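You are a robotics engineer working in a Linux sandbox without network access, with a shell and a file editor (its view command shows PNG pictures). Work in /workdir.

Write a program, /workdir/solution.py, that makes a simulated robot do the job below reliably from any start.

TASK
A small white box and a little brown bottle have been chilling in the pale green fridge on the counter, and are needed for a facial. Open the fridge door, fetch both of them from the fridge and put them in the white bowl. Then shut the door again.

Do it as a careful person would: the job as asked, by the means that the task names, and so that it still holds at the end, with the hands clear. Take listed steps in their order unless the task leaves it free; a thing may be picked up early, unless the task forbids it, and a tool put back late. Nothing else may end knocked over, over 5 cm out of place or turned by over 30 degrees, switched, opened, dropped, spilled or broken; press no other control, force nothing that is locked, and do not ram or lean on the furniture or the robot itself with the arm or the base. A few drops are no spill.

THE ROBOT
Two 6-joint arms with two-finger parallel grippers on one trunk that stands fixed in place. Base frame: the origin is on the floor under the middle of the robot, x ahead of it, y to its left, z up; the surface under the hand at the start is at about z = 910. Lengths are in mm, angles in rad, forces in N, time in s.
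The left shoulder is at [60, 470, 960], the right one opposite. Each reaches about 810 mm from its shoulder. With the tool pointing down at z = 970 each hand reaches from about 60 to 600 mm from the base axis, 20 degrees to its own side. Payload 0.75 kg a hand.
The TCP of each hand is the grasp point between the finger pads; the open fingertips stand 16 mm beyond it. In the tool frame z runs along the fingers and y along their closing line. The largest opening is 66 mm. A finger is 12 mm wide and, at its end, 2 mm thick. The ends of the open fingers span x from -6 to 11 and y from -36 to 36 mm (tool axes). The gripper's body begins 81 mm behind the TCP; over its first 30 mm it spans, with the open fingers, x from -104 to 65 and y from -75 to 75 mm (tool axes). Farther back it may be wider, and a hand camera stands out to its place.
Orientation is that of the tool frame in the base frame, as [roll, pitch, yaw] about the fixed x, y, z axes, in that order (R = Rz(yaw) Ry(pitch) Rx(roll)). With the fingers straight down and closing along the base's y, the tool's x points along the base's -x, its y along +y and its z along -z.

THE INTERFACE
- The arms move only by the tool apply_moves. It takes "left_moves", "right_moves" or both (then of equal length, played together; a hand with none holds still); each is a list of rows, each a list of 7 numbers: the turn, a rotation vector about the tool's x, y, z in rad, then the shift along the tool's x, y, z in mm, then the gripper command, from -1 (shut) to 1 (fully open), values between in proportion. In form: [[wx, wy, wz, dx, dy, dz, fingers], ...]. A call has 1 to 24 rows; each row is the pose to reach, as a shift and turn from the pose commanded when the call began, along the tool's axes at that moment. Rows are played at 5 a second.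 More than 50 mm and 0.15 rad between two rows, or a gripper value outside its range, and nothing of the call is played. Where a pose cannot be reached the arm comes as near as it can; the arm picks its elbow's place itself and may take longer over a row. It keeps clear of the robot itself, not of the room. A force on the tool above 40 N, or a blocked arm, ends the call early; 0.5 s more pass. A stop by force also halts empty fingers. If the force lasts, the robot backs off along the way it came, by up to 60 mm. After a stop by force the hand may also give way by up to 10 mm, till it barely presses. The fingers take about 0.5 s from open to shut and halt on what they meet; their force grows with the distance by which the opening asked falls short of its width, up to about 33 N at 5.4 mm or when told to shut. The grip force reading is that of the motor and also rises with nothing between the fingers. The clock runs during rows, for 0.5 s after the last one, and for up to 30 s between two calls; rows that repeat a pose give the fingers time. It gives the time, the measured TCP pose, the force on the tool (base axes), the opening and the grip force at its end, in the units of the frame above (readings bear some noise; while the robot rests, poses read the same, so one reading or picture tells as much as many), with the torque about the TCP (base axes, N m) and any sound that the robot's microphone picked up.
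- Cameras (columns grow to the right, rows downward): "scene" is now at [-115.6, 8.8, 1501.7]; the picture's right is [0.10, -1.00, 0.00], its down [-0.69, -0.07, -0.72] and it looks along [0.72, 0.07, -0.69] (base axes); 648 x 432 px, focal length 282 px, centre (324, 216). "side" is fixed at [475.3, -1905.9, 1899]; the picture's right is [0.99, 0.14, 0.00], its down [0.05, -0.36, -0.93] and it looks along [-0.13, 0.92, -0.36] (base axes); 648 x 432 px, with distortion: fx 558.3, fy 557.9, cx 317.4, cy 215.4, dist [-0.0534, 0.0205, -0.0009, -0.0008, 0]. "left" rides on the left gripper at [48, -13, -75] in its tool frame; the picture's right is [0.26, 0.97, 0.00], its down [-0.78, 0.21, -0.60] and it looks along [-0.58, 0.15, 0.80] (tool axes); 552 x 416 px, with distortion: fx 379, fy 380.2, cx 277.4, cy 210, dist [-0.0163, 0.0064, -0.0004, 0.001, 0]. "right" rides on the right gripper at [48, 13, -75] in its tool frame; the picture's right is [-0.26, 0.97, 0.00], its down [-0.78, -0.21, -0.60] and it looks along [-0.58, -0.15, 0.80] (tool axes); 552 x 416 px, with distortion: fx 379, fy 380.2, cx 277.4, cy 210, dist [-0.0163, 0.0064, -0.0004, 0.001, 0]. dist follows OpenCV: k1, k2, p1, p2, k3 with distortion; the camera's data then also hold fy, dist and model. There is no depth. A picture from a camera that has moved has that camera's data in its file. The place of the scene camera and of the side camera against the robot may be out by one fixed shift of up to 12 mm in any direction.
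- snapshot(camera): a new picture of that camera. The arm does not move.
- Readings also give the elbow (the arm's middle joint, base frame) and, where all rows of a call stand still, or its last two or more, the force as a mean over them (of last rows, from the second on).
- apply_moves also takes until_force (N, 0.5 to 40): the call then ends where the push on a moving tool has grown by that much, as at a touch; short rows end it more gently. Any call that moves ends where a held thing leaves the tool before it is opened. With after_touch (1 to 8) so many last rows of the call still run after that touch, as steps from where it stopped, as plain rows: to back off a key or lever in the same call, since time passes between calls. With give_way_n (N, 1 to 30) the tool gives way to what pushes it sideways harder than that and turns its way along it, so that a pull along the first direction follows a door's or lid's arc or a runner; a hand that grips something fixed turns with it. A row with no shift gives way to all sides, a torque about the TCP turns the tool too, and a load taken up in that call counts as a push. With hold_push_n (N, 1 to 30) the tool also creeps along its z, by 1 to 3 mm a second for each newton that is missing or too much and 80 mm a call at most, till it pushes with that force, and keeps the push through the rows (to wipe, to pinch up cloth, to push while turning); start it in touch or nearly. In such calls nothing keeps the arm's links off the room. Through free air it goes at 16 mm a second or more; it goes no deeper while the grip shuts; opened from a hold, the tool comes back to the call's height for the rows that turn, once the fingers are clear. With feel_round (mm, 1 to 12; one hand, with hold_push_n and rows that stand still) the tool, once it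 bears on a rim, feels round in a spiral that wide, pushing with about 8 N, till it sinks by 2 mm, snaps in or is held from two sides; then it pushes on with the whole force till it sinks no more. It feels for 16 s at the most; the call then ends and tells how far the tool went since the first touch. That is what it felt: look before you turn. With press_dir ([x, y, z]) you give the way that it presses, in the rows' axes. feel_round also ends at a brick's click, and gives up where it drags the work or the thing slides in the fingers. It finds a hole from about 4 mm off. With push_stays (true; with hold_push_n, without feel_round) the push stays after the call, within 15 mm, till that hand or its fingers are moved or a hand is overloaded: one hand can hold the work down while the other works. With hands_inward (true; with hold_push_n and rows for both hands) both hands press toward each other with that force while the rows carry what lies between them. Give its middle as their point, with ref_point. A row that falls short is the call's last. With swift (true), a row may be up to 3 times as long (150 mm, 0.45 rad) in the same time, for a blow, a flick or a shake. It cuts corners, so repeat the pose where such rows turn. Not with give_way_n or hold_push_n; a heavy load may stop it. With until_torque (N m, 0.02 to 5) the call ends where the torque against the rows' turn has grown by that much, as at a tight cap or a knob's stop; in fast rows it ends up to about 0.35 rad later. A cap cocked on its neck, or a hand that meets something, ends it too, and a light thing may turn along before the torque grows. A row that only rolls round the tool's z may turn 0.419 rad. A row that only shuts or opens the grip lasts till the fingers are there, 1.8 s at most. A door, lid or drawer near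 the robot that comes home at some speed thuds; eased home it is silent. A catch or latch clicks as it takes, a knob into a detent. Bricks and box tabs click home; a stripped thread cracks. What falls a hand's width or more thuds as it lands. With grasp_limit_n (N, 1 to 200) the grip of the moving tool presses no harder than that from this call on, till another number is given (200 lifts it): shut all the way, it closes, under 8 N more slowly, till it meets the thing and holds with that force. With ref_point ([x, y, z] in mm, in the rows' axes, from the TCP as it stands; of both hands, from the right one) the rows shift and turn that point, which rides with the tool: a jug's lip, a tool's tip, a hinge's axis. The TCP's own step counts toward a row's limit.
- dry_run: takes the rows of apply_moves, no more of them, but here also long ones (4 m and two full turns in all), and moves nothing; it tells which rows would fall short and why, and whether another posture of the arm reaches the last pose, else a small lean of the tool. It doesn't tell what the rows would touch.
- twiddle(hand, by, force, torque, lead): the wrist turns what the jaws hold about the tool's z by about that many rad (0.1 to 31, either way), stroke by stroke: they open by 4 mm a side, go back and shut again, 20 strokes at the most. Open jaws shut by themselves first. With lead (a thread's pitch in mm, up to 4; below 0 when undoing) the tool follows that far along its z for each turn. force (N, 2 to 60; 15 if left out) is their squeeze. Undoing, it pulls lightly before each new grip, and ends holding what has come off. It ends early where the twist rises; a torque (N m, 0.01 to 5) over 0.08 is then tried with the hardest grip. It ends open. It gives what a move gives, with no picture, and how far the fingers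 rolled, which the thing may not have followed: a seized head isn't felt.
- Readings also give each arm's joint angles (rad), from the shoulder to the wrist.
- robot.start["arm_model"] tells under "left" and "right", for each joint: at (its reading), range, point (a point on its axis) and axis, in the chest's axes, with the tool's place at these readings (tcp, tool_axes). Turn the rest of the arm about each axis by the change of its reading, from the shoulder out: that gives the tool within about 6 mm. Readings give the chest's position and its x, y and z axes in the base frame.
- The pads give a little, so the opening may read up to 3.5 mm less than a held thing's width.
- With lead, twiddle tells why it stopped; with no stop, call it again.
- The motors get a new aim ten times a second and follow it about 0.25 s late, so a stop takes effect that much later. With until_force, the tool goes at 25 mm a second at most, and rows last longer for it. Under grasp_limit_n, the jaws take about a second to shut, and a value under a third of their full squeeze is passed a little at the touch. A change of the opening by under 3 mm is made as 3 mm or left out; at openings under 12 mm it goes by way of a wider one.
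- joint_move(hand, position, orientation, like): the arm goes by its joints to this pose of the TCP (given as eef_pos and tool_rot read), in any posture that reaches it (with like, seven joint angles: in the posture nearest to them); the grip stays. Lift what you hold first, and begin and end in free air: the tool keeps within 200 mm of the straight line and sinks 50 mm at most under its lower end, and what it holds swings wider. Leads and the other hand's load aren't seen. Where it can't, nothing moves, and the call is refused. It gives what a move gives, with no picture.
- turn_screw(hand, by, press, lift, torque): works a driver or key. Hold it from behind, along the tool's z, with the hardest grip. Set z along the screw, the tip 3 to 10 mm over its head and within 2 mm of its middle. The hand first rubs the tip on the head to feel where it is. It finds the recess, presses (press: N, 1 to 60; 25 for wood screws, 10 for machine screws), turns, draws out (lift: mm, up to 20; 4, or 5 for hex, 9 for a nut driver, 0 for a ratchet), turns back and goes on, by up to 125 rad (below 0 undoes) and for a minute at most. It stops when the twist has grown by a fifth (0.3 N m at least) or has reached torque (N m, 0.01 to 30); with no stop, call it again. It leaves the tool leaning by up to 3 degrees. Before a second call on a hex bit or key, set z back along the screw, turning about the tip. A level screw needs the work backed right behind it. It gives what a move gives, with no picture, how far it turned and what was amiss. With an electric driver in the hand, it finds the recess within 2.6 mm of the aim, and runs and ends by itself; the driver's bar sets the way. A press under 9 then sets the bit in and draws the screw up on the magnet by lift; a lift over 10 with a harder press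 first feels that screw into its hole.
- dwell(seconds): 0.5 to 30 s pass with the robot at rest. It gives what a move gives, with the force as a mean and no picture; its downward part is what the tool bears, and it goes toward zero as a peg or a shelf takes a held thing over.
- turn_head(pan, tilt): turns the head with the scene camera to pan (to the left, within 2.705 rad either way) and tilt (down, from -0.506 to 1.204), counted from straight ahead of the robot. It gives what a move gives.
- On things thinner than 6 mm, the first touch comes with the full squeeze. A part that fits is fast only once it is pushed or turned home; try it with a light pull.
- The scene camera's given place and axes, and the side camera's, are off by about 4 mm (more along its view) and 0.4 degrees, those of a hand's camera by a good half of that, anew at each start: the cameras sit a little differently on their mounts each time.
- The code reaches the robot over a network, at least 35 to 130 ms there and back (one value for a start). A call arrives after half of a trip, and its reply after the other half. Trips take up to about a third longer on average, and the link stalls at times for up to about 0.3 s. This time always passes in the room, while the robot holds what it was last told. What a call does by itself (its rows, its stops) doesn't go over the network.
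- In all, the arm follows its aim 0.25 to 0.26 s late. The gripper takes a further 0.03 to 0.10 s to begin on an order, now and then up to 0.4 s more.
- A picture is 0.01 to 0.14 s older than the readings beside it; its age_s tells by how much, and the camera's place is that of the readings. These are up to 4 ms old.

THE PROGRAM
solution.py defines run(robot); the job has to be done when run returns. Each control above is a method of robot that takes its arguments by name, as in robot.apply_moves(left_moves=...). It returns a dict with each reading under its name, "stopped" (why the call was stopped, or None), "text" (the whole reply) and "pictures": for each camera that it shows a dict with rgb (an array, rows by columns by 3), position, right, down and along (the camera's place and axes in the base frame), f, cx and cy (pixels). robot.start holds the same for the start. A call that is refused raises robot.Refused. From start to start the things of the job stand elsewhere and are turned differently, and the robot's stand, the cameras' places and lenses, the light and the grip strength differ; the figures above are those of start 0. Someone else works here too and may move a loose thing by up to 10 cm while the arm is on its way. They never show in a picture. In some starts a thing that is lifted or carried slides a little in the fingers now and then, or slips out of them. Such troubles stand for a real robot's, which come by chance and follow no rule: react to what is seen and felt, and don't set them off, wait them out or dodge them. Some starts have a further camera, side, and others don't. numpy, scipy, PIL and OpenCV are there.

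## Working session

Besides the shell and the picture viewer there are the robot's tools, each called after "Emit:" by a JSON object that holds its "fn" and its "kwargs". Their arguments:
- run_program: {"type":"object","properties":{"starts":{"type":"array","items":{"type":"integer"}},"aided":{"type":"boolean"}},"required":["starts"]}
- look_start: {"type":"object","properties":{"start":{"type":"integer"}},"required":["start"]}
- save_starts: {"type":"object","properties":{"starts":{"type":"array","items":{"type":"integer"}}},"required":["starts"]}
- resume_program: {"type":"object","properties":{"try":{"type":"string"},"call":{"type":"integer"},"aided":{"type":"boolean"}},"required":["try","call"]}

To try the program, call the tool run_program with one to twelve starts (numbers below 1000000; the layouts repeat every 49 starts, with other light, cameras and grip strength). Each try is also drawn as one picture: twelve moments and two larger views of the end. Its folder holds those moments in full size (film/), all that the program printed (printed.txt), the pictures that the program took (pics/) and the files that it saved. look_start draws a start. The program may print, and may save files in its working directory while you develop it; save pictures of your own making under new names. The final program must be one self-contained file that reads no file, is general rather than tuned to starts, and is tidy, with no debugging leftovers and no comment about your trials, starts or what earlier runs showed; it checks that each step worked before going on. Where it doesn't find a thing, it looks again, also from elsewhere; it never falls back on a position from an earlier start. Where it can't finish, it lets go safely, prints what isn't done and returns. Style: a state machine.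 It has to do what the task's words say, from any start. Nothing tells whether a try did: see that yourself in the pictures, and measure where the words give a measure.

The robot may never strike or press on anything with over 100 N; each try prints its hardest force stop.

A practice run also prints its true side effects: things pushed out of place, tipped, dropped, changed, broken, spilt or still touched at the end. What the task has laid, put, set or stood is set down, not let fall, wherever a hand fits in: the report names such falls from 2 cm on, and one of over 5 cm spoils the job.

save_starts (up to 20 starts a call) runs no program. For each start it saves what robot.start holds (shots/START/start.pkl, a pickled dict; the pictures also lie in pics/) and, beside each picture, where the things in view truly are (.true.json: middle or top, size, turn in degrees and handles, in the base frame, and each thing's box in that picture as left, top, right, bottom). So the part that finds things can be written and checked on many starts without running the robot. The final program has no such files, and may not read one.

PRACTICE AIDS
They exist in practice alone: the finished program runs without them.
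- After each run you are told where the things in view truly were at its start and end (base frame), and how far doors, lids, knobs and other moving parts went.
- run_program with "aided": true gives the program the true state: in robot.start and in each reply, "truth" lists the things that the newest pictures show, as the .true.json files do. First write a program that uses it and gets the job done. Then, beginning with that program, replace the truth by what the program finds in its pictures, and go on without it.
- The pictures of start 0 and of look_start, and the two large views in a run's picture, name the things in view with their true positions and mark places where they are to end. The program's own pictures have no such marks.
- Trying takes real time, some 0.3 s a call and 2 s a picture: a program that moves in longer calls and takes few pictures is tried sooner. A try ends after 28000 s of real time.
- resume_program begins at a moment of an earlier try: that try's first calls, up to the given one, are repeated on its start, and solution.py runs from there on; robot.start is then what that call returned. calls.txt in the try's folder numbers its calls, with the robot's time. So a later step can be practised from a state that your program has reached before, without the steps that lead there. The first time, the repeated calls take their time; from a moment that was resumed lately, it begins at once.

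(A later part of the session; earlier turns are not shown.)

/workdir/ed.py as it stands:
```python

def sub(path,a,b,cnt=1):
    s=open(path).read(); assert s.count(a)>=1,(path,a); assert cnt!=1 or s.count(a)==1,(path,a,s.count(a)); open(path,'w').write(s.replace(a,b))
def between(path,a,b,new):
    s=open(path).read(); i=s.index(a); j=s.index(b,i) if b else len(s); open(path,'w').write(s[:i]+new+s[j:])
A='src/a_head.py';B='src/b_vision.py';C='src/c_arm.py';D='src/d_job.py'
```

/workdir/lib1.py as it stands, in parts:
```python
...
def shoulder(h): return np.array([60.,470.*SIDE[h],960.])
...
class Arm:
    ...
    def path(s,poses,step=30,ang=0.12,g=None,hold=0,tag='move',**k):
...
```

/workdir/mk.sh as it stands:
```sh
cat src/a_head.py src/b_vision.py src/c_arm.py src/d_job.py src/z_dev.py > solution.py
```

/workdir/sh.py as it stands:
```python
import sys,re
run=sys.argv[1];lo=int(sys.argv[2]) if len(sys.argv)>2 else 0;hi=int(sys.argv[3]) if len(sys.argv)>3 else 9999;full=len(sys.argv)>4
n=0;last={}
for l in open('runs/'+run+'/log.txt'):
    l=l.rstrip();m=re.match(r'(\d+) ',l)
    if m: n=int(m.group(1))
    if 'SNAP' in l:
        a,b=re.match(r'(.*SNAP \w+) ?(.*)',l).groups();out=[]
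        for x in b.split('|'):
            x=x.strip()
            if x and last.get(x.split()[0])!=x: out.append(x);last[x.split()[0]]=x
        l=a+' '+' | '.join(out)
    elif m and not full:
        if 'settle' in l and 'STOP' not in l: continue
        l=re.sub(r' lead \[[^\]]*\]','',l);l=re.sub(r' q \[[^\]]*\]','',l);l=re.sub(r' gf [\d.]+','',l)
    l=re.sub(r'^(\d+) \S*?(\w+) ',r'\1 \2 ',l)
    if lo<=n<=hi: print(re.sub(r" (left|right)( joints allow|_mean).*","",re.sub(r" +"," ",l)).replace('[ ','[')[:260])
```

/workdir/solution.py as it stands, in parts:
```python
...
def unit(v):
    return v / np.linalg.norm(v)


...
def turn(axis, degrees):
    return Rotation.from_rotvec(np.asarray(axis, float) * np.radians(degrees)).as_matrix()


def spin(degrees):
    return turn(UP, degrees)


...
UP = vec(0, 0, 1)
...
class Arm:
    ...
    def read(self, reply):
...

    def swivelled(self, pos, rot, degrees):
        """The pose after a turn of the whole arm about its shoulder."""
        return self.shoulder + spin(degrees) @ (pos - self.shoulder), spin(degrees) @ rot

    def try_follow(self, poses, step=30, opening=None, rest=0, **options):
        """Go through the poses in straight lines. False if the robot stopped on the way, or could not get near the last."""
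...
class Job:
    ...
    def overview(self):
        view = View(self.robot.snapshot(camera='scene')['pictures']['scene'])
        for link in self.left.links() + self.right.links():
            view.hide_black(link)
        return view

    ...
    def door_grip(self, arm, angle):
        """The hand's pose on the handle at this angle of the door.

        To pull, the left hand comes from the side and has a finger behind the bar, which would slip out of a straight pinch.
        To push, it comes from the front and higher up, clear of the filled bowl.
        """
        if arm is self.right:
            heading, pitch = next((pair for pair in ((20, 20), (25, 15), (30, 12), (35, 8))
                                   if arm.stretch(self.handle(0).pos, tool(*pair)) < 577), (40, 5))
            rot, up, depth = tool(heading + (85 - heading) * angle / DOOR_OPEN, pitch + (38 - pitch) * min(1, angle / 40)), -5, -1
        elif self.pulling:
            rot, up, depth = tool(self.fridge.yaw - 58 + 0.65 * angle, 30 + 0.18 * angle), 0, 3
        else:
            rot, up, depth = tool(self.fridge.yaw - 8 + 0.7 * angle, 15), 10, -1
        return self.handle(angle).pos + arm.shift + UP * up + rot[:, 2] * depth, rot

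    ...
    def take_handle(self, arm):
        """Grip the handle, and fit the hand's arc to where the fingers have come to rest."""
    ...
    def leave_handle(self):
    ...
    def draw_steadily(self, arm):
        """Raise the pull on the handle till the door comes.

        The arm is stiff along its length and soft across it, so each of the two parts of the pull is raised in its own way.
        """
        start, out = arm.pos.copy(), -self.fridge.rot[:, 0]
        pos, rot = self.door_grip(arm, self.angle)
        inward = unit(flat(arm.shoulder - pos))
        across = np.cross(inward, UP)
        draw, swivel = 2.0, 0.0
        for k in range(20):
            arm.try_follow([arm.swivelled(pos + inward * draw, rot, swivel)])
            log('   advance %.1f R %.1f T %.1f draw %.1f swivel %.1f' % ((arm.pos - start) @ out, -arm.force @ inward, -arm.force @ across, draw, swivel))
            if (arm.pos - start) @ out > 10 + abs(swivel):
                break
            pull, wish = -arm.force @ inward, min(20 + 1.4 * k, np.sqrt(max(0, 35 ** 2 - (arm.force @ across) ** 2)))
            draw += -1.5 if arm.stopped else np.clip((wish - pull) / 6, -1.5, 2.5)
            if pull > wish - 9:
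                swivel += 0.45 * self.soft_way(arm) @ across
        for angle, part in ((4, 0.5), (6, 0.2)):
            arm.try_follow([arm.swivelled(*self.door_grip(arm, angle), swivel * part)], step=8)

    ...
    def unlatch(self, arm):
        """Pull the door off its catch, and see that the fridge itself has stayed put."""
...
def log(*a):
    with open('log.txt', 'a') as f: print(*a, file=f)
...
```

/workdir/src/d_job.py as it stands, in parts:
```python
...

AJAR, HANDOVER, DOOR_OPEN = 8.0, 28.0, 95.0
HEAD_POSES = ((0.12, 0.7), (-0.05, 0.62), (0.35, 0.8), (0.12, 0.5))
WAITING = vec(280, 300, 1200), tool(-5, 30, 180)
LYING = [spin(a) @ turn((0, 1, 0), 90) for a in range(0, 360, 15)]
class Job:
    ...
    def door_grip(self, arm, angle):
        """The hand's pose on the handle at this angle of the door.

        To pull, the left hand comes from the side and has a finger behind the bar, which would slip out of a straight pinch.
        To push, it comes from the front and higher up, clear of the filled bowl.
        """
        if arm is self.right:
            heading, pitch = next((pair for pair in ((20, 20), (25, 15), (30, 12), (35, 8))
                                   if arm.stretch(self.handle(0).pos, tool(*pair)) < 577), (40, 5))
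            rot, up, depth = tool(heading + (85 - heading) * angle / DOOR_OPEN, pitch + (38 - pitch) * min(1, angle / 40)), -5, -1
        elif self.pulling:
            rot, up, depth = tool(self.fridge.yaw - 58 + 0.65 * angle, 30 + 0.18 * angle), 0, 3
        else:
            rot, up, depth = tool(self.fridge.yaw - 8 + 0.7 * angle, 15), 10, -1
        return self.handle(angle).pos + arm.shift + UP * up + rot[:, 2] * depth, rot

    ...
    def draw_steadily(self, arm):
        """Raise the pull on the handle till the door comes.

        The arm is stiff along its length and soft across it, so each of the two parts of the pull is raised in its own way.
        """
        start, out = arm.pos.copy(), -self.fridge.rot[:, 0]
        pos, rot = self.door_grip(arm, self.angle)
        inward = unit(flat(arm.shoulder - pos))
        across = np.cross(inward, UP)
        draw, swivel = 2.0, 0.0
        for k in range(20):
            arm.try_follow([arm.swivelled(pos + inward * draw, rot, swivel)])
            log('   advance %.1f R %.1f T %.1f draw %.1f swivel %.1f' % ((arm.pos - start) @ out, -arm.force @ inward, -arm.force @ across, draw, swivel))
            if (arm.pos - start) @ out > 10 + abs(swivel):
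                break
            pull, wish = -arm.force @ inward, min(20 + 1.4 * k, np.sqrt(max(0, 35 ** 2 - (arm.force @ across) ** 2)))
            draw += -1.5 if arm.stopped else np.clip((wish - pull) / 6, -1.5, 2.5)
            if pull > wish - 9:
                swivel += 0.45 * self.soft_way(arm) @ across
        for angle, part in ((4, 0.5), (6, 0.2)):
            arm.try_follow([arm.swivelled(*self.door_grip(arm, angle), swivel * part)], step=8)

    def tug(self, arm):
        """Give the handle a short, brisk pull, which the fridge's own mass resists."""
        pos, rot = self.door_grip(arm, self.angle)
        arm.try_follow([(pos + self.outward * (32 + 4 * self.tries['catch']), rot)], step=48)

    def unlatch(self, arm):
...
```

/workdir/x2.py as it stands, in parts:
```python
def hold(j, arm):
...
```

```bash
cd /workdir && cp -r src src_062 && cat > /tmp/e.py <<'E'
import sys; sys.path.insert(0,'/workdir')
from ed import *
sub(C,'''    def swivelled(self, pos, rot, degrees):
        """The pose after a turn of the whole arm about its shoulder."""
        return self.shoulder + spin(degrees) @ (pos - self.shoulder), spin(degrees) @ rot
''','''    def swivelled(self, pos, rot, left, down):
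        """The pose after a turn of the whole arm about its shoulder."""
        swing = spin(left) @ turn(unit(np.cross(UP, pos - self.shoulder)), down)
        return self.shoulder + swing @ (pos - self.shoulder), swing @ rot
''')
sub(D,'''        """Raise the pull on the handle till the door comes.
''','''        """Raise the pull on the handle till the door comes, and bear down a little so that the fridge's feet hold.
''')
sub(D,'''            arm.try_follow([arm.swivelled(pos + inward * draw, rot, swivel)])
''','''            dip = np.clip(0.4 * (k - 4), 0, 3)
            arm.try_follow([arm.swivelled(pos + inward * draw, rot, swivel, dip)])
''')
sub(D,"swivel * part)], step=8)","swivel * part, dip * part)], step=8)")
E
python3 /tmp/e.py && cat > /tmp/stop.py <<'E'

_J2 = Job
class Job(_J2):
    def open_door(self):
        self.take_handle(self.left)
        try:
            self.unlatch(self.left)
        except Trouble as t:
            print(t)
        self.leave_handle(); self.overview()
        return None
E
sh mk.sh && cat /tmp/stop.py >> solution.py
```

```text
(no output)
```

Emit:
{"fn": "run_program", "kwargs": {"starts": [3033,342], "aided": true}}

```text
start 3033: the program ran to its end; ended at 57 s after 52 calls; force stops 4, the hardest at 40 N; side effects: none; picture: runs/063_start3033/film.png
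truly, at the start (base frame, mm): skincare fridge door middle [513.0, -99.0, 1070.0], turned to 0.0 degrees (shut 0.0, open 115.0); manicure soak bowl middle [376.0, 141.0, 938.0], turned -4.0 degrees; coconut oil bottle middle [480.0, 460.0, 979.0], turned -90.0 degrees; almond oil bottle middle [480.0, 560.0, 979.0], turned -90.0 degrees; cooling globe middle [450.0, 360.0, 972.0], turned 90.0 degrees; teal wax pot middle [450.0, 680.0, 954.0], turned 90.0 degrees; cooling globe middle [570.0, 360.0, 972.0], turned 90.0 degrees; massage oil warmer power switch middle [676.0, 505.0, 945.0], turned to -10.0 degrees (shut -10.0, open 10.0); skincare fridge middle [670.0, -100.0, 1065.0], turned -90.0 degrees; jade roller stone middle [600.0, 245.0, 921.0], turned to 1.6 degrees (shut 0.0, open 360.0)
truly, at the end (base frame, mm): skincare fridge door middle [499.0, -98.0, 1070.0], turned to 5.8 degrees (shut 0.0, open 115.0); manicure soak bowl middle [376.0, 141.0, 938.0], turned -4.0 degrees; coconut oil bottle middle [480.0, 460.0, 979.0], turned -90.0 degrees; cooling globe middle [450.0, 360.0, 972.0], turned 90.0 degrees; almond oil bottle middle [480.0, 560.0, 979.0], turned -90.0 degrees; teal wax pot middle [450.0, 680.0, 954.0], turned 90.0 degrees; cooling globe middle [570.0, 360.0, 972.0], turned 90.0 degrees
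truly, parts that move: skincare fridge door turns from 0 (shut) to 115 (open) degrees: 0 at the start, 0 to 6.2 on the way, 5.8 at the end; massage oil warmer power switch turns from -10 (shut) to 10 (open) degrees: -10 at the start, -10 to -10 on the way, -10 at the end; jade roller stone turns from 0 (shut) to 360 (open) degrees: 1.6 at the start, 1.6 to 1.6 on the way, 1.6 at the end

start 342: the program ran to its end; ended at 66 s after 65 calls; force stops 1, the hardest at 40 N; side effects: none; picture: runs/063_start342/film.png
truly, at the start (base frame, mm): skincare fridge door middle [563.0, 51.0, 1070.0], turned to 0.0 degrees (shut 0.0, open 115.0); manicure soak bowl middle [463.0, 212.0, 938.0], turned -107.0 degrees
truly, at the end (base frame, mm): skincare fridge door middle [557.0, 50.0, 1070.0], turned to 0.0 degrees (shut 0.0, open 115.0); manicure soak bowl middle [449.0, 246.0, 938.0], turned -107.0 degrees; cooling globe middle [500.0, 510.0, 972.0], turned 90.0 degrees; coconut oil bottle middle [530.0, 610.0, 979.0], turned -90.0 degrees; almond oil bottle middle [530.0, 710.0, 979.0], turned -90.0 degrees; cooling globe middle [620.0, 510.0, 972.0], turned 90.0 degrees
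truly, parts that move: skincare fridge door turns from 0 (shut) to 115 (open) degrees: 0 at the start, 0 to 1.9 on the way, 0 at the end; jade roller stone turns from 0 (shut) to 360 (open) degrees: 1.6 at the start, 1.6 to 1.6 on the way, 1.6 at the end
```

```bash
cd /workdir && cat > adv.sh <<'E'
for r in "$@"; do echo "## $r"; python3 sh.py $r 15 200 | grep -E "draw_steadily|advance|unlatch|tug|slid|!!|cabinet|SNAP scene" | sed -E 's/ err \[[^]]*\]//; s/draw_steadily l //; s/stopped in row.*//' | awk '/^ advance/{printf "%s", $0; next}{printf "\n%s",$0}' | cut -c1-170; echo; done
E
sh adv.sh 063_start3033 063_start342
```

```text
## 063_start3033

23 overview SNAP scene 
 see_cabinet [727.6 -78.4 910. ] 5.4 q0.15 s0.03
24 t28 at [473.4 6.3 1063.1] F [9.2 -9.1 7.2] w 9.4 advance -0.1 R 12.9 T -0.8 draw 2.0 swivel 0.0
25 t29 at [473.4 6.2 1063.1] F [12.4 -8.9 7.3] w 9.4 advance -0.1 R 14.9 T -3.3 draw 3.2 swivel -0.3
26 t30 at [473.2 6.3 1063.1] F [19.1 -14.1 8.1] w 9.4 advance 0.1 R 23.2 T -4.9 draw 4.3 swivel -0.6
27 t30 at [473.1 6.3 1063.2] F [13.9 -8.9 4.8] w 9.4 advance 0.2 R 15.9 T -4.5 draw 4.2 swivel -0.9
28 t31 at [472.9 6.4 1063.3] F [25.5 -19.9 9.6] w 9.4 advance 0.4 R 31.8 T -5.8 draw 5.6 swivel -1.1
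29 t32 at [472.9 6.4 1063.3] F [16.6 -8.1 4.1] w 9.4 advance 0.4 R 17.1 T -7.0 draw 4.5 swivel -1.4
30 t33 at [472.9 6.3 1063.2] F [22.5 -14.2 11.5] w 9.4 advance 0.4 R 25.6 T -7.3 draw 6.2 swivel -1.4
31 t34 at [472.8 6.3 1063.3] F [20.8 -11.7 11.5] w 9.4 advance 0.5 R 22.6 T -7.7 draw 6.7 swivel -1.7
32 t34 at [472.9 6.3 1063.2] F [22.3 -9.1 11.6] w 9.4 advance 0.4 R 21.6 T -10.6 draw 7.9 swivel -2.0
33 t35 at [472.8 6.3 1063.2] F [20.4 -11.2 11.7] w 9.4 advance 0.5 R 21.9 T -7.8 draw 9.5 swivel -2.0
34 t36 at [472.6 6.4 1063.2] F [29.7 -18.7 17.5] w 9.4 advance 0.7 R 33.7 T -9.7 draw 11.2 swivel -2.0
35 t37 at [472.7 6.4 1063.2] F [18.4 -5.9 10.5] w 9.4 advance 0.6 R 16.6 T -9.8 draw 11.2 swivel -2.3
36 t38 at [472.8 6.6 1063.3] F [6.9 -7.3 2.5] w 9.4 STOP  advance 0.5 R 10.0 T -0.3 draw 13.7 swivel -2.3
37 t39 at [472.6 6.4 1063.3] F [31.6 -17.3 12.1] w 9.4 advance 0.7 R 33.9 T -12.1 draw 12.2 swivel -2.3
38 t40 at [472. 6.3 1063. ] F [19. -7.8 6.3] w 9.4 advance 1.3 R 18.5 T -9.0 draw 12.0 swivel -2.6
39 t41 at [472.9 6.6 1063.5] F [7.2 -8.5 0.8] w 9.4 STOP  advance 0.4 R 11.1 T 0.3 draw 14.5 swivel -2.6
40 t42 at [472.8 6.7 1063.5] F [5.6 -6.3 -1.2] w 9.4 STOP  advance 0.5 R 8.4 T 0.0 draw 13.0 swivel -2.6
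41 t44 at [472.6 6.7 1063.5] F [5.7 -6.6 -0.8] w 9.4 STOP  advance 0.7 R 8.7 T 0.1 draw 11.5 swivel -2.6
42 t45 at [471.3 6.5 1063.4] F [10.5 2.6 2.2] w 9.4 advance 2.0 R 5.0 T -9.6 draw 10.0 swivel -2.6
43 t45 at [471.2 6.4 1063.4] F [30.6 -15.4 12.3] w 9.4 advance 2.1 R 31.9 T -12.6 draw 12.5 swivel -2.6
44 t47 at [461.7 4.4 1062.8] F [2.4 8.8 2.3] w 9.1
45 t48 at [457.1 3.8 1062.7] F [11.8 -3.9 3.7] w 9.1
46 unlatch l t49 at [449.7 2.3 1062.9] F [13. -7.9 0.4] w 9.1
47 overview SNAP scene door [498, -98, 1070] 6.1 | fridge [670, -99, 1065] -90.0
 see_cabinet [728.6 -79. 910. ] 5.2 q0.22 s0.04
 slid 1.1 came 23.8
52 overview SNAP scene door [499, -98, 1070] 5.8

## 063_start342

15 overview SNAP scene 
16 slide_bowl l t20 at [448.2 256.7 963.6] F [1.6 -1.1 5. ] w 0.0
17 slide_bowl l t22 at [437.7 288.9 959.5] F [15.6 -9.5 1.6] w 0.0
18 overview SNAP scene bowl [452, 236, 938] -107.0
19 slide_bowl l t24 at [435.5 299.4 959.8] F [14.5 -9.8 1.4] w 0.0
20 overview SNAP scene bowl [449, 246, 938] -107.0
21 slide_bowl l t26 at [441. 288.5 1079.5] F [-4.7 2.4 -7.9] w 0.0
23 overview SNAP scene 
 bowl slid [-13.9 34.4 0. ]
36 overview SNAP scene 
 see_cabinet [721. 58.4 910. ] -0.3 q0.70 s0.35
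37 t41 at [528.8 162.9 1069.6] F [9. -6.1 3.2] w 9.4 advance 0.2 R 10.9 T 0.2 draw 2.0 swivel 0.0
38 t42 at [528.8 162.9 1069.6] F [15.6 -7.1 6.6] w 9.4 advance 0.2 R 16.9 T -2.6 draw 3.5 swivel 0.0
39 t43 at [528.9 163. 1069.6] F [19.7 -9. 8.1] w 9.4 advance 0.1 R 21.4 T -3.3 draw 4.3 swivel -0.2
40 t43 at [528.8 163. 1069.6] F [13. -6.1 1.7] w 9.4 advance 0.2 R 14.2 T -2.0 draw 4.5 swivel -0.3
41 t44 at [528.7 163. 1069.6] F [21.3 -10.6 4.4] w 9.4 advance 0.3 R 23.6 T -2.8 draw 6.2 swivel -0.3
42 t45 at [528.7 163.1 1069.6] F [22.1 -9.9 7.8] w 9.4 advance 0.3 R 23.9 T -3.8 draw 6.5 swivel -0.5
43 t46 at [528.5 163.1 1069.6] F [21.2 -8.9 7.4] w 9.4 advance 0.5 R 22.6 T -4.2 draw 7.0 swivel -0.7
44 t46 at [528.6 163.1 1069.6] F [14.6 -6.7 5.8] w 9.4 advance 0.4 R 15.9 T -2.4 draw 8.0 swivel -0.8
45 t47 at [528.3 163.4 1069.4] F [28.9 -10.1 15.5] w 9.4 advance 0.7 R 29.7 T -7.4 draw 10.3 swivel -0.8
46 t48 at [528.4 163.4 1069.4] F [26.7 -8.4 15.3] w 9.4 advance 0.6 R 26.9 T -7.6 draw 10.5 swivel -1.0
47 t49 at [528.2 163.4 1069.2] F [23. -7. 14.6] w 9.4 advance 0.8 R 23.1 T -6.8 draw 11.5 swivel -1.1
48 t50 at [528.1 163.4 1069.2] F [24.8 -7.1 17.7] w 9.4 advance 0.9 R 24.6 T -7.7 draw 13.3 swivel -1.1
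49 t50 at [527.2 163.5 1068.7] F [28.8 -10.8 21. ] w 9.4 advance 1.8 R 30.0 T -6.8 draw 14.9 swivel -1.1
50 t51 at [526.1 163.6 1068.4] F [29.2 -10.2 19.2] w 9.4 advance 2.9 R 30.0 T -7.5 draw 15.6 swivel -1.3
51 t52 at [525.5 163.3 1068.1] F [25.3 -9.7 16.5] w 9.4 advance 3.5 R 26.5 T -5.8 draw 16.3 swivel -1.5
52 t52 at [524.9 163.6 1067.6] F [28. -10.2 17.5] w 9.4 advance 4.1 R 29.0 T -6.8 draw 17.6 swivel -1.6
53 t53 at [523.1 163.2 1066.8] F [30.3 -6.9 17.2] w 9.0 advance 5.9 R 29.1 T -10.8 draw 18.5 swivel -1.8
54 t54 at [522.3 163.4 1066.3] F [30.4 -7.2 18.1] w 9.0 advance 6.7 R 29.4 T -10.6 draw 19.2 swivel -2.0
55 t55 at [522. 163.4 1066.2] F [26.5 -7.8 17. ] w 9.0 advance 7.0 R 26.4 T -8.0 draw 19.9 swivel -2.1
56 t56 at [520.9 163.1 1065.8] F [30.7 -8. 16.5] w 9.0 advance 8.1 R 30.1 T -10.1 draw 21.2 swivel -2.3
57 t57 at [523.9 162.8 1066.3] F [22.5 -1.3 9.8] w 9.4
58 t58 at [517.8 160.1 1067.9] F [34.1 -11. 9.3] w 9.4
59 unlatch l t59 at [510.9 158.4 1067.6] F [-12.6 2.4 -3.7] w 9.4 STOP 
60 overview SNAP scene door [553, 50, 1070] 1.8 | fridge [714, 57, 1065] -87.0
 see_cabinet [715.9 64.5 910. ] 2.1 q0.68 s0.35
 slid 7.9 came 18.1
65 overview SNAP scene door [557, 50, 1070] 0.0
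```

```bash
cd /workdir && cat > /tmp/e.py <<'E'
import sys; sys.path.insert(0,'/workdir')
from ed import *
sub(D,"30 + 0.18 * angle), 0, 3","30 + 0.18 * angle), -24, 3")
sub(D,"dip = np.clip(0.4 * (k - 4), 0, 3)","dip = np.clip(0.3 * (k - 3), 0, 1.8)")
sub(D,"np.sqrt(max(0, 35 ** 2 - (arm.force @ across) ** 2)))","np.sqrt(max(0, 36 ** 2 - (arm.force @ across) ** 2 - arm.force[2] ** 2)))")
E
python3 /tmp/e.py && sh mk.sh && cat /tmp/stop.py >> solution.py; cat > adv2.py <<'E'
import sys,re,glob
for d in [x for a in sys.argv[1:] for x in sorted(glob.glob('runs/'+a+'*'))]:
    T=open(d+'/log.txt').read()
    S=re.findall(r'(?:draw_steadily|unlatch|tug) l t\d+ at \[([^\]]*)\].* F \[([^\]]*)\] w (\S+)(.*)',T)
    p0=[float(x) for x in S[0][0].split()]
    print(d[5:],' '.join('%.0f/%.0f%s%s'%(p0[0]-float(p.split()[0]),float(f.split()[0]),'z%.0f'%(float(p.split()[2])-p0[2]) if abs(float(p.split()[2])-p0[2])>1.5 else '','!' if 'STOP' in r else '') for p,f,w,r in S[7:]),'w',S[0][2],S[-1][2],'Fz',max(float(f.split()[2]) for p,f,w,r in S),re.findall(r'anchor \[[^\]]*\]',T)[0])
    print('     ',re.findall(r'slid [\d.]+ came \S+',T),[re.findall(r'(?:door|fridge) \[[^\]]*\] \S+',l) for l in T.split('\n') if 'unlatch' in l and 'SNAP' in l][-1:])
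E
```

```text
(no output)
```

Emit:
{"fn": "run_program", "kwargs": {"starts": [3033,342,124,195,40,3067], "aided": true}}

```text
start 3033: the program ran to its end; ended at 56 s after 52 calls; force stops 2, the hardest at 40 N; side effects: none; picture: runs/064_start3033/film.png
truly, at the start (base frame, mm): skincare fridge door middle [513.0, -99.0, 1070.0], turned to 0.0 degrees (shut 0.0, open 115.0); manicure soak bowl middle [376.0, 141.0, 938.0], turned -4.0 degrees; coconut oil bottle middle [480.0, 460.0, 979.0], turned -90.0 degrees; almond oil bottle middle [480.0, 560.0, 979.0], turned -90.0 degrees; cooling globe middle [450.0, 360.0, 972.0], turned 90.0 degrees; teal wax pot middle [450.0, 680.0, 954.0], turned 90.0 degrees; cooling globe middle [570.0, 360.0, 972.0], turned 90.0 degrees; massage oil warmer power switch middle [676.0, 505.0, 945.0], turned to -10.0 degrees (shut -10.0, open 10.0); skincare fridge middle [670.0, -100.0, 1065.0], turned -90.0 degrees; jade roller stone middle [600.0, 245.0, 921.0], turned to 1.6 degrees (shut 0.0, open 360.0)
truly, at the end (base frame, mm): skincare fridge door middle [498.0, -98.0, 1070.0], turned to 6.1 degrees (shut 0.0, open 115.0); manicure soak bowl middle [376.0, 141.0, 938.0], turned -4.0 degrees; coconut oil bottle middle [480.0, 460.0, 979.0], turned -90.0 degrees; cooling globe middle [450.0, 360.0, 972.0], turned 90.0 degrees; almond oil bottle middle [480.0, 560.0, 979.0], turned -90.0 degrees; teal wax pot middle [450.0, 680.0, 954.0], turned 90.0 degrees; cooling globe middle [570.0, 360.0, 972.0], turned 90.0 degrees
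truly, parts that move: skincare fridge door turns from 0 (shut) to 115 (open) degrees: 0 at the start, 0 to 7.2 on the way, 6.1 at the end; massage oil warmer power switch turns from -10 (shut) to 10 (open) degrees: -10 at the start, -10 to -10 on the way, -10 at the end; jade roller stone turns from 0 (shut) to 360 (open) degrees: 1.6 at the start, 1.6 to 1.6 on the way, 1.6 at the end

start 342: the program ran to its end; ended at 65 s after 63 calls; force stops 0; side effects: none; picture: runs/064_start342/film.png
truly, at the start (base frame, mm): skincare fridge door middle [563.0, 51.0, 1070.0], turned to 0.0 degrees (shut 0.0, open 115.0); manicure soak bowl middle [463.0, 212.0, 938.0], turned -107.0 degrees
truly, at the end (base frame, mm): skincare fridge door middle [551.0, 52.0, 1070.0], turned to 5.1 degrees (shut 0.0, open 115.0); manicure soak bowl middle [447.0, 245.0, 938.0], turned -109.0 degrees; cooling globe middle [500.0, 510.0, 972.0], turned 90.0 degrees; coconut oil bottle middle [530.0, 610.0, 979.0], turned -90.0 degrees; almond oil bottle middle [530.0, 710.0, 979.0], turned -90.0 degrees; cooling globe middle [620.0, 510.0, 972.0], turned 90.0 degrees
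truly, parts that move: skincare fridge door turns from 0 (shut) to 115 (open) degrees: 0 at the start, 0 to 6.9 on the way, 5.1 at the end; jade roller stone turns from 0 (shut) to 360 (open) degrees: 1.6 at the start, 1.6 to 1.6 on the way, 1.6 at the end

start 124: the program ran to its end; ended at 66 s after 64 calls; force stops 0; side effects: none; picture: runs/064_start124/film.png
truly, at the start (base frame, mm): skincare fridge door middle [563.0, 51.0, 1070.0], turned to 0.0 degrees (shut 0.0, open 115.0); manicure soak bowl middle [487.0, 214.0, 938.0], turned 103.0 degrees; cooling globe middle [500.0, 510.0, 972.0], turned 90.0 degrees
truly, at the end (base frame, mm): skincare fridge door middle [547.0, 52.0, 1070.0], turned to 7.0 degrees (shut 0.0, open 115.0); manicure soak bowl middle [471.0, 252.0, 938.0], turned 100.0 degrees; cooling globe middle [500.0, 510.0, 972.0], turned 90.0 degrees; coconut oil bottle middle [530.0, 610.0, 979.0], turned -90.0 degrees; almond oil bottle middle [530.0, 710.0, 979.0], turned -90.0 degrees; cooling globe middle [620.0, 510.0, 972.0], turned 90.0 degrees
truly, parts that move: skincare fridge door turns from 0 (shut) to 115 (open) degrees: 0 at the start, 0 to 7 on the way, 7 at the end; jade roller stone turns from 0 (shut) to 360 (open) degrees: 1.6 at the start, 1.6 to 1.6 on the way, 1.6 at the end; skincare fridge power switch turns from -10 (shut) to 10 (open) degrees: -10 at the start, -10 to -10 on the way, -10 at the end

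start 195: the program ran to its end; ended at 69 s after 66 calls; force stops 0; side effects: none; picture: runs/064_start195/film.png
truly, at the start (base frame, mm): skincare fridge door middle [563.0, 51.0, 1070.0], turned to 0.0 degrees (shut 0.0, open 115.0); manicure soak bowl middle [463.0, 212.0, 938.0], turned -107.0 degrees
truly, at the end (base frame, mm): skincare fridge door middle [549.0, 51.0, 1070.0], turned to 5.6 degrees (shut 0.0, open 115.0); manicure soak bowl middle [455.0, 248.0, 938.0], turned -101.0 degrees; cooling globe middle [500.0, 510.0, 972.0], turned 90.0 degrees; coconut oil bottle middle [530.0, 610.0, 979.0], turned -90.0 degrees; almond oil bottle middle [530.0, 710.0, 979.0], turned -90.0 degrees; cooling globe middle [620.0, 510.0, 972.0], turned 90.0 degrees
truly, parts that move: skincare fridge door turns from 0 (shut) to 115 (open) degrees: 0 at the start, 0 to 7.1 on the way, 5.6 at the end; jade roller stone turns from 0 (shut) to 360 (open) degrees: 1.6 at the start, 1.6 to 1.6 on the way, 1.6 at the end

start 40: the program ran to its end; ended at 68 s after 68 calls; force stops 0; side effects: none; picture: runs/064_start40/film.png
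truly, at the start (base frame, mm): skincare fridge door middle [563.0, 51.0, 1070.0], turned to 0.0 degrees (shut 0.0, open 115.0); manicure soak bowl middle [482.0, 227.0, 938.0], turned 106.0 degrees; cooling globe middle [500.0, 510.0, 972.0], turned 90.0 degrees
truly, at the end (base frame, mm): skincare fridge door middle [546.0, 52.0, 1070.0], turned to 6.9 degrees (shut 0.0, open 115.0); manicure soak bowl middle [474.0, 254.0, 938.0], turned 107.0 degrees; cooling globe middle [500.0, 510.0, 972.0], turned 90.0 degrees; coconut oil bottle middle [530.0, 610.0, 979.0], turned -90.0 degrees; almond oil bottle middle [530.0, 710.0, 979.0], turned -90.0 degrees; cooling globe middle [620.0, 510.0, 972.0], turned 90.0 degrees
truly, parts that move: skincare fridge door turns from 0 (shut) to 115 (open) degrees: 0 at the start, 0 to 6.9 on the way, 6.9 at the end; jade roller stone turns from 0 (shut) to 360 (open) degrees: 1.6 at the start, 1.6 to 1.6 on the way, 1.6 at the end; skincare fridge power switch turns from -10 (shut) to 10 (open) degrees: -10 at the start, -10 to -10 on the way, -10 at the end

start 3067: the program ran to its end; ended at 50 s after 48 calls; force stops 0; side effects: none; picture: runs/064_start3067/film.png
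truly, at the start (base frame, mm): skincare fridge door middle [513.0, -99.0, 1070.0], turned to 0.0 degrees (shut 0.0, open 115.0); manicure soak bowl middle [405.0, 193.0, 938.0], turned -114.0 degrees; coconut oil bottle middle [480.0, 460.0, 979.0], turned -90.0 degrees; almond oil bottle middle [480.0, 560.0, 979.0], turned -90.0 degrees; cooling globe middle [450.0, 360.0, 972.0], turned 90.0 degrees; teal wax pot middle [450.0, 680.0, 954.0], turned 90.0 degrees; cooling globe middle [570.0, 360.0, 972.0], turned 90.0 degrees; skincare fridge middle [670.0, -100.0, 1065.0], turned -90.0 degrees; massage oil warmer power switch middle [676.0, 505.0, 945.0], turned to -10.0 degrees (shut -10.0, open 10.0); jade roller stone middle [600.0, 245.0, 921.0], turned to 1.6 degrees (shut 0.0, open 360.0)
truly, at the end (base frame, mm): skincare fridge door middle [496.0, -98.0, 1070.0], turned to 7.2 degrees (shut 0.0, open 115.0); manicure soak bowl middle [405.0, 193.0, 938.0], turned -114.0 degrees; coconut oil bottle middle [480.0, 460.0, 979.0], turned -90.0 degrees; cooling globe middle [450.0, 360.0, 972.0], turned 90.0 degrees; almond oil bottle middle [480.0, 560.0, 979.0], turned -90.0 degrees; teal wax pot middle [450.0, 680.0, 954.0], turned 90.0 degrees; cooling globe middle [570.0, 360.0, 972.0], turned 90.0 degrees
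truly, parts that move: skincare fridge door turns from 0 (shut) to 115 (open) degrees: 0 at the start, 0 to 7.2 on the way, 7.2 at the end; massage oil warmer power switch turns from -10 (shut) to 10 (open) degrees: -10 at the start, -10 to -10 on the way, -10 at the end; jade roller stone turns from 0 (shut) to 360 (open) degrees: 1.6 at the start, 1.6 to 1.6 on the way, 1.6 at the end
```

```bash
cd /workdir && python3 adv2.py 064
```

```text
064_start124 1/30 1/23 1/30 1/29 1/31 1/32 2/28 2/31 2/34 8/13 12/13 15/12 12/12 21/13 29/15 w 11.2 10.5 Fz 14.5 anchor [-3.9 -1.   0. ]
      ['slid 0.8 came 28.5'] [['door [547, 52, 1070] 6.9', 'fridge [720, 50, 1065] -90.0']]
064_start195 0/23 0/21 1/32 1/23 1/33 1/25 2/32 2/33 3/21 4/33 13/12 11/13z-2 19/13z-2 29/14z-2 w 9.3 9.3 Fz 13.9 anchor [-0.9  1.9  0. ]
      ['slid 0.1 came 28.9'] [['door [546, 51, 1070] 7.0', 'fridge [719, 50, 1065] -90.0']]
064_start3033 0/24 0/25 1/18 1/30 1/28 1/30 0/5! 1/22 1/32 1/5! 1/30 1/27 2/30 17/7 22/16 28/15 w 9.4 9.1 Fz 13.4 anchor [ 1.4 -0.9  0. ]
      ['slid 2.0 came 28.0'] [['door [496, -98, 1070] 7.1', 'fridge [670, -99, 1065] -90.0']]
064_start3067 1/22 1/18 1/30 1/31 2/30 2/30 2/28 11/11 18/10 20/-5 22/11 30/13 w 11.5 11.5 Fz 12.4 anchor [0.3 2.7 0. ]
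      ['slid 0.2 came 29.7'] [['door [496, -98, 1070] 7.1', 'fridge [670, -100, 1065] -90.0']]
064_start342 0/26 1/21 1/28 1/29 1/26 2/32 1/33 2/25 2/34 2/29 9/10 14/10 13/10 20/12 28/13z-2 w 9.4 9.0 Fz 15.4 anchor [-2.2  2.6  0. ]
      ['slid 0.1 came 27.5'] [['door [547, 52, 1070] 6.7', 'fridge [720, 50, 1065] -90.0']]
064_start40 0/26 0/23 0/28 1/34 1/32 1/31 1/25 1/34 1/36 1/33 1/27 1/36 2/24 10/14 20/15 28/16 w 11.8 11.8 Fz 12.8 anchor [0.4 2.3 0. ]
      ['slid 0.3 came 27.9'] [['door [547, 52, 1070] 6.7', 'fridge [720, 50, 1065] -90.0']]
```

```bash
cd /workdir && cat > /tmp/e.py <<'E'
import sys; sys.path.insert(0,'/workdir')
from ed import *
sub(D,"AJAR, HANDOVER, DOOR_OPEN = 8.0, 28.0, 95.0\n","AJAR, HANDOVER, DOOR_OPEN = 8.0, 28.0, 95.0\nBEAR_DOWN = 1.8\n")
sub(D,"dip = np.clip(0.3 * (k - 3), 0, 1.8)","dip = np.clip(0.3 * (k - 3), 0, BEAR_DOWN)")
sub(D,"        for k in range(20):\n            dip","        for k in range(23):\n            dip")
sub(D,"""        arm.try_follow([(pos + self.outward * (32 + 4 * self.tries['catch']), rot)], step=48)
""","""        pulls = (0, 32 + 4 * self.tries['catch'])
        arm.try_follow([arm.swivelled(pos + self.outward * pull, rot, 0, BEAR_DOWN) for pull in pulls], step=48)
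""")
sub(D,"""        To pull, the left hand comes from the side and has a finger behind the bar, which would slip out of a straight pinch.
        To push, it comes from the front and higher up, clear of the filled bowl.
""","""        To pull, the left hand comes from the side and has a finger behind the bar, which would slip out of a straight pinch;
        it holds low, so that the fridge doesn't tip. To push, it comes from the front and higher up, clear of the filled bowl.
""")
E
python3 /tmp/e.py && sh mk.sh && sed "s/        self.take_handle(self.left)/        self.tries['catch'] = 1; self.take_handle(self.left)/" /tmp/stop.py >> solution.py; tail -14 solution.py; diff src/d_job.py src_060/d_job.py
```

```text
_run = run
def run(robot):
    _run(Spy(robot))

_J2 = Job
class Job(_J2):
    def open_door(self):
        self.tries['catch'] = 1; self.take_handle(self.left)
        try:
            self.unlatch(self.left)
        except Trouble as t:
            print(t)
        self.leave_handle(); self.overview()
        return None
113c113
<     grip_height, snug_opening, squeeze, widths = 25.5, WIDE, 8, (26, 51)
---
>     grip_height, snug_opening, squeeze, widths = 33.5, WIDE, 8, (26, 51)
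142d141
< BEAR_DOWN = 1.8
277,278c276,277
<         To pull, the left hand comes from the side and has a finger behind the bar, which would slip out of a straight pinch;
<         it holds low, so that the fridge doesn't tip. To push, it comes from the front and higher up, clear of the filled bowl.
---
>         To pull, the left hand comes from the side and has a finger behind the bar, which would slip out of a straight pinch.
>         To push, it comes from the front and higher up, clear of the filled bowl.
285c284
<             rot, up, depth = tool(self.fridge.yaw - 58 + 0.65 * angle, 30 + 0.18 * angle), -24, 3
---
>             rot, up, depth = tool(self.fridge.yaw - 58 + 0.65 * angle, 30 + 0.18 * angle), 0, 3
370c369
<         """Raise the pull on the handle till the door comes, and bear down a little so that the fridge's feet hold.
---
>         """Raise the pull on the handle till the door comes.
379,381c378,379
<         for k in range(23):
<             dip = np.clip(0.3 * (k - 3), 0, BEAR_DOWN)
<             arm.try_follow([arm.swivelled(pos + inward * draw, rot, swivel, dip)])
---
>         for k in range(20):
>             arm.try_follow([arm.swivelled(pos + inward * draw, rot, swivel)])
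385c383
<             pull, wish = -arm.force @ inward, min(20 + 1.4 * k, np.sqrt(max(0, 36 ** 2 - (arm.force @ across) ** 2 - arm.force[2] ** 2)))
---
>             pull, wish = -arm.force @ inward, min(20 + 1.4 * k, np.sqrt(max(0, 35 ** 2 - (arm.force @ across) ** 2)))
390c388
<             arm.try_follow([arm.swivelled(*self.door_grip(arm, angle), swivel * part, dip * part)], step=8)
---
>             arm.try_follow([arm.swivelled(*self.door_grip(arm, angle), swivel * part)], step=8)
395,396c393
<         pulls = (0, 32 + 4 * self.tries['catch'])
<         arm.try_follow([arm.swivelled(pos + self.outward * pull, rot, 0, BEAR_DOWN) for pull in pulls], step=48)
---
>         arm.try_follow([(pos + self.outward * (32 + 4 * self.tries['catch']), rot)], step=48)
785c782
<             arm.settle(5 if arm.stretch(pos, rot) > 570 else 2.5)  # a stretched arm sags when it draws back
---
>             arm.settle()
```

Emit:
{"fn": "run_program", "kwargs": {"starts": [3033,342,40], "aided": true}}

```text
start 3033: the program ran to its end; ended at 37 s after 30 calls; force stops 1, the hardest at 40 N; side effects: none; picture: runs/065_start3033/film.png
truly, at the start (base frame, mm): skincare fridge door middle [513.0, -99.0, 1070.0], turned to 0.0 degrees (shut 0.0, open 115.0); manicure soak bowl middle [376.0, 141.0, 938.0], turned -4.0 degrees; coconut oil bottle middle [480.0, 460.0, 979.0], turned -90.0 degrees; almond oil bottle middle [480.0, 560.0, 979.0], turned -90.0 degrees; cooling globe middle [450.0, 360.0, 972.0], turned 90.0 degrees; teal wax pot middle [450.0, 680.0, 954.0], turned 90.0 degrees; cooling globe middle [570.0, 360.0, 972.0], turned 90.0 degrees; massage oil warmer power switch middle [676.0, 505.0, 945.0], turned to -10.0 degrees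 (shut -10.0, open 10.0); skincare fridge middle [670.0, -100.0, 1065.0], turned -90.0 degrees; jade roller stone middle [600.0, 245.0, 921.0], turned to 1.6 degrees (shut 0.0, open 360.0)
truly, at the end (base frame, mm): skincare fridge door middle [511.0, -98.0, 1070.0], turned to 0.0 degrees (shut 0.0, open 115.0); manicure soak bowl middle [376.0, 141.0, 938.0], turned -4.0 degrees; coconut oil bottle middle [480.0, 460.0, 979.0], turned -90.0 degrees; cooling globe middle [450.0, 360.0, 972.0], turned 90.0 degrees; almond oil bottle middle [480.0, 560.0, 979.0], turned -90.0 degrees; teal wax pot middle [450.0, 680.0, 954.0], turned 90.0 degrees; cooling globe middle [570.0, 360.0, 972.0], turned 90.0 degrees
truly, parts that move: skincare fridge door turns from 0 (shut) to 115 (open) degrees: 0 at the start, 0 to 5.1 on the way, 0 at the end; massage oil warmer power switch turns from -10 (shut) to 10 (open) degrees: -10 at the start, -10 to -10 on the way, -10 at the end; jade roller stone turns from 0 (shut) to 360 (open) degrees: 1.6 at the start, 1.6 to 1.6 on the way, 1.6 at the end

start 342: the program ran to its end; ended at 64 s after 54 calls; force stops 1, the hardest at 40 N; side effects: soak bowl was pushed out of place; picture: runs/065_start342/film.png
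truly, at the start (base frame, mm): skincare fridge door middle [563.0, 51.0, 1070.0], turned to 0.0 degrees (shut 0.0, open 115.0); manicure soak bowl middle [463.0, 212.0, 938.0], turned -107.0 degrees
truly, at the end (base frame, mm): skincare fridge door middle [563.0, 51.0, 1070.0], turned to 0.0 degrees (shut 0.0, open 115.0); manicure soak bowl middle [404.0, 228.0, 938.0], turned -103.0 degrees; cooling globe middle [500.0, 510.0, 972.0], turned 90.0 degrees; coconut oil bottle middle [530.0, 610.0, 979.0], turned -90.0 degrees; almond oil bottle middle [530.0, 710.0, 979.0], turned -90.0 degrees; cooling globe middle [620.0, 510.0, 972.0], turned 90.0 degrees
truly, parts that move: skincare fridge door turns from 0 (shut) to 115 (open) degrees: 0 at the start, 0 to 6.4 on the way, 0 at the end; jade roller stone turns from 0 (shut) to 360 (open) degrees: 1.6 at the start, 1.6 to 1.6 on the way, 1.6 at the end

start 40: the program ran to its end; ended at 53 s after 47 calls; force stops 1, the hardest at 40 N; side effects: none; picture: runs/065_start40/film.png
truly, at the start (base frame, mm): skincare fridge door middle [563.0, 51.0, 1070.0], turned to 0.0 degrees (shut 0.0, open 115.0); manicure soak bowl middle [482.0, 227.0, 938.0], turned 106.0 degrees; cooling globe middle [500.0, 510.0, 972.0], turned 90.0 degrees
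truly, at the end (base frame, mm): skincare fridge door middle [551.0, 52.0, 1070.0], turned to 4.9 degrees (shut 0.0, open 115.0); manicure soak bowl middle [474.0, 252.0, 938.0], turned 105.0 degrees; cooling globe middle [500.0, 510.0, 972.0], turned 90.0 degrees; coconut oil bottle middle [530.0, 610.0, 979.0], turned -90.0 degrees; almond oil bottle middle [530.0, 710.0, 979.0], turned -90.0 degrees; cooling globe middle [620.0, 510.0, 972.0], turned 90.0 degrees
truly, parts that move: skincare fridge door turns from 0 (shut) to 115 (open) degrees: 0 at the start, 0 to 5.1 on the way, 4.9 at the end; jade roller stone turns from 0 (shut) to 360 (open) degrees: 1.6 at the start, 1.6 to 1.6 on the way, 1.6 at the end; skincare fridge power switch turns from -10 (shut) to 10 (open) degrees: -10 at the start, -10 to -10 on the way, -10 at the end
```

```bash
cd /workdir && for r in $(ls runs | grep ^065); do echo $r; python3 sh.py $r 15 200 | grep -E "tug|unlatch|slid " | cut -c1-150; done
```

```text
065_start3033
23 tug l t28 at [461.9 8.7 1037.9] err [24.4 -5.3 16.8] F [-13.8 10.3 -4.7] w 11.5 STOP stopped in row 2 (left hand): the force on the tool passed its
24 unlatch l t29 at [451.2 7.4 1037.1] err [13.2 5.3 -2.5] F [14.1 -11.3 -1.5] w 11.5
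 slid 14.4 came 20.1
065_start342
 bowl slid [-44.9 94.7 0. ]
47 tug l t56 at [519.2 163.1 1044.7] err [24.4 -8.4 14. ] F [-13.1 2.2 -5.3] w 10.4 STOP stopped in row 2 (left hand): the force on the tool passed it
48 unlatch l t57 at [502.9 159.5 1043.5] err [8.1 0.2 -3.7] F [16.6 -8.7 -2.7] w 10.1
 slid 0.2 came 25.1
065_start40
 bowl slid [-8.6 25.7 0. ]
40 tug l t44 at [508.2 168. 1039.3] err [23. -6.3 14.5] F [-15.6 5.9 -4.7] w 12.0 STOP stopped in row 2 (left hand): the force on the tool passed its 
41 unlatch l t46 at [496.3 164.7 1040.7] err [11. 2.6 -0.3] F [15.9 -5.1 -0.5] w 11.8
 slid 1.1 came 22.2
```

```bash
cd /workdir && sh mk.sh && python3 -c "import ast;ast.parse(open('solution.py').read())" && tail -3 solution.py && rm -rf src_066 && cp -r src src_066
```

```text
_run = run
def run(robot):
    _run(Spy(robot))
```

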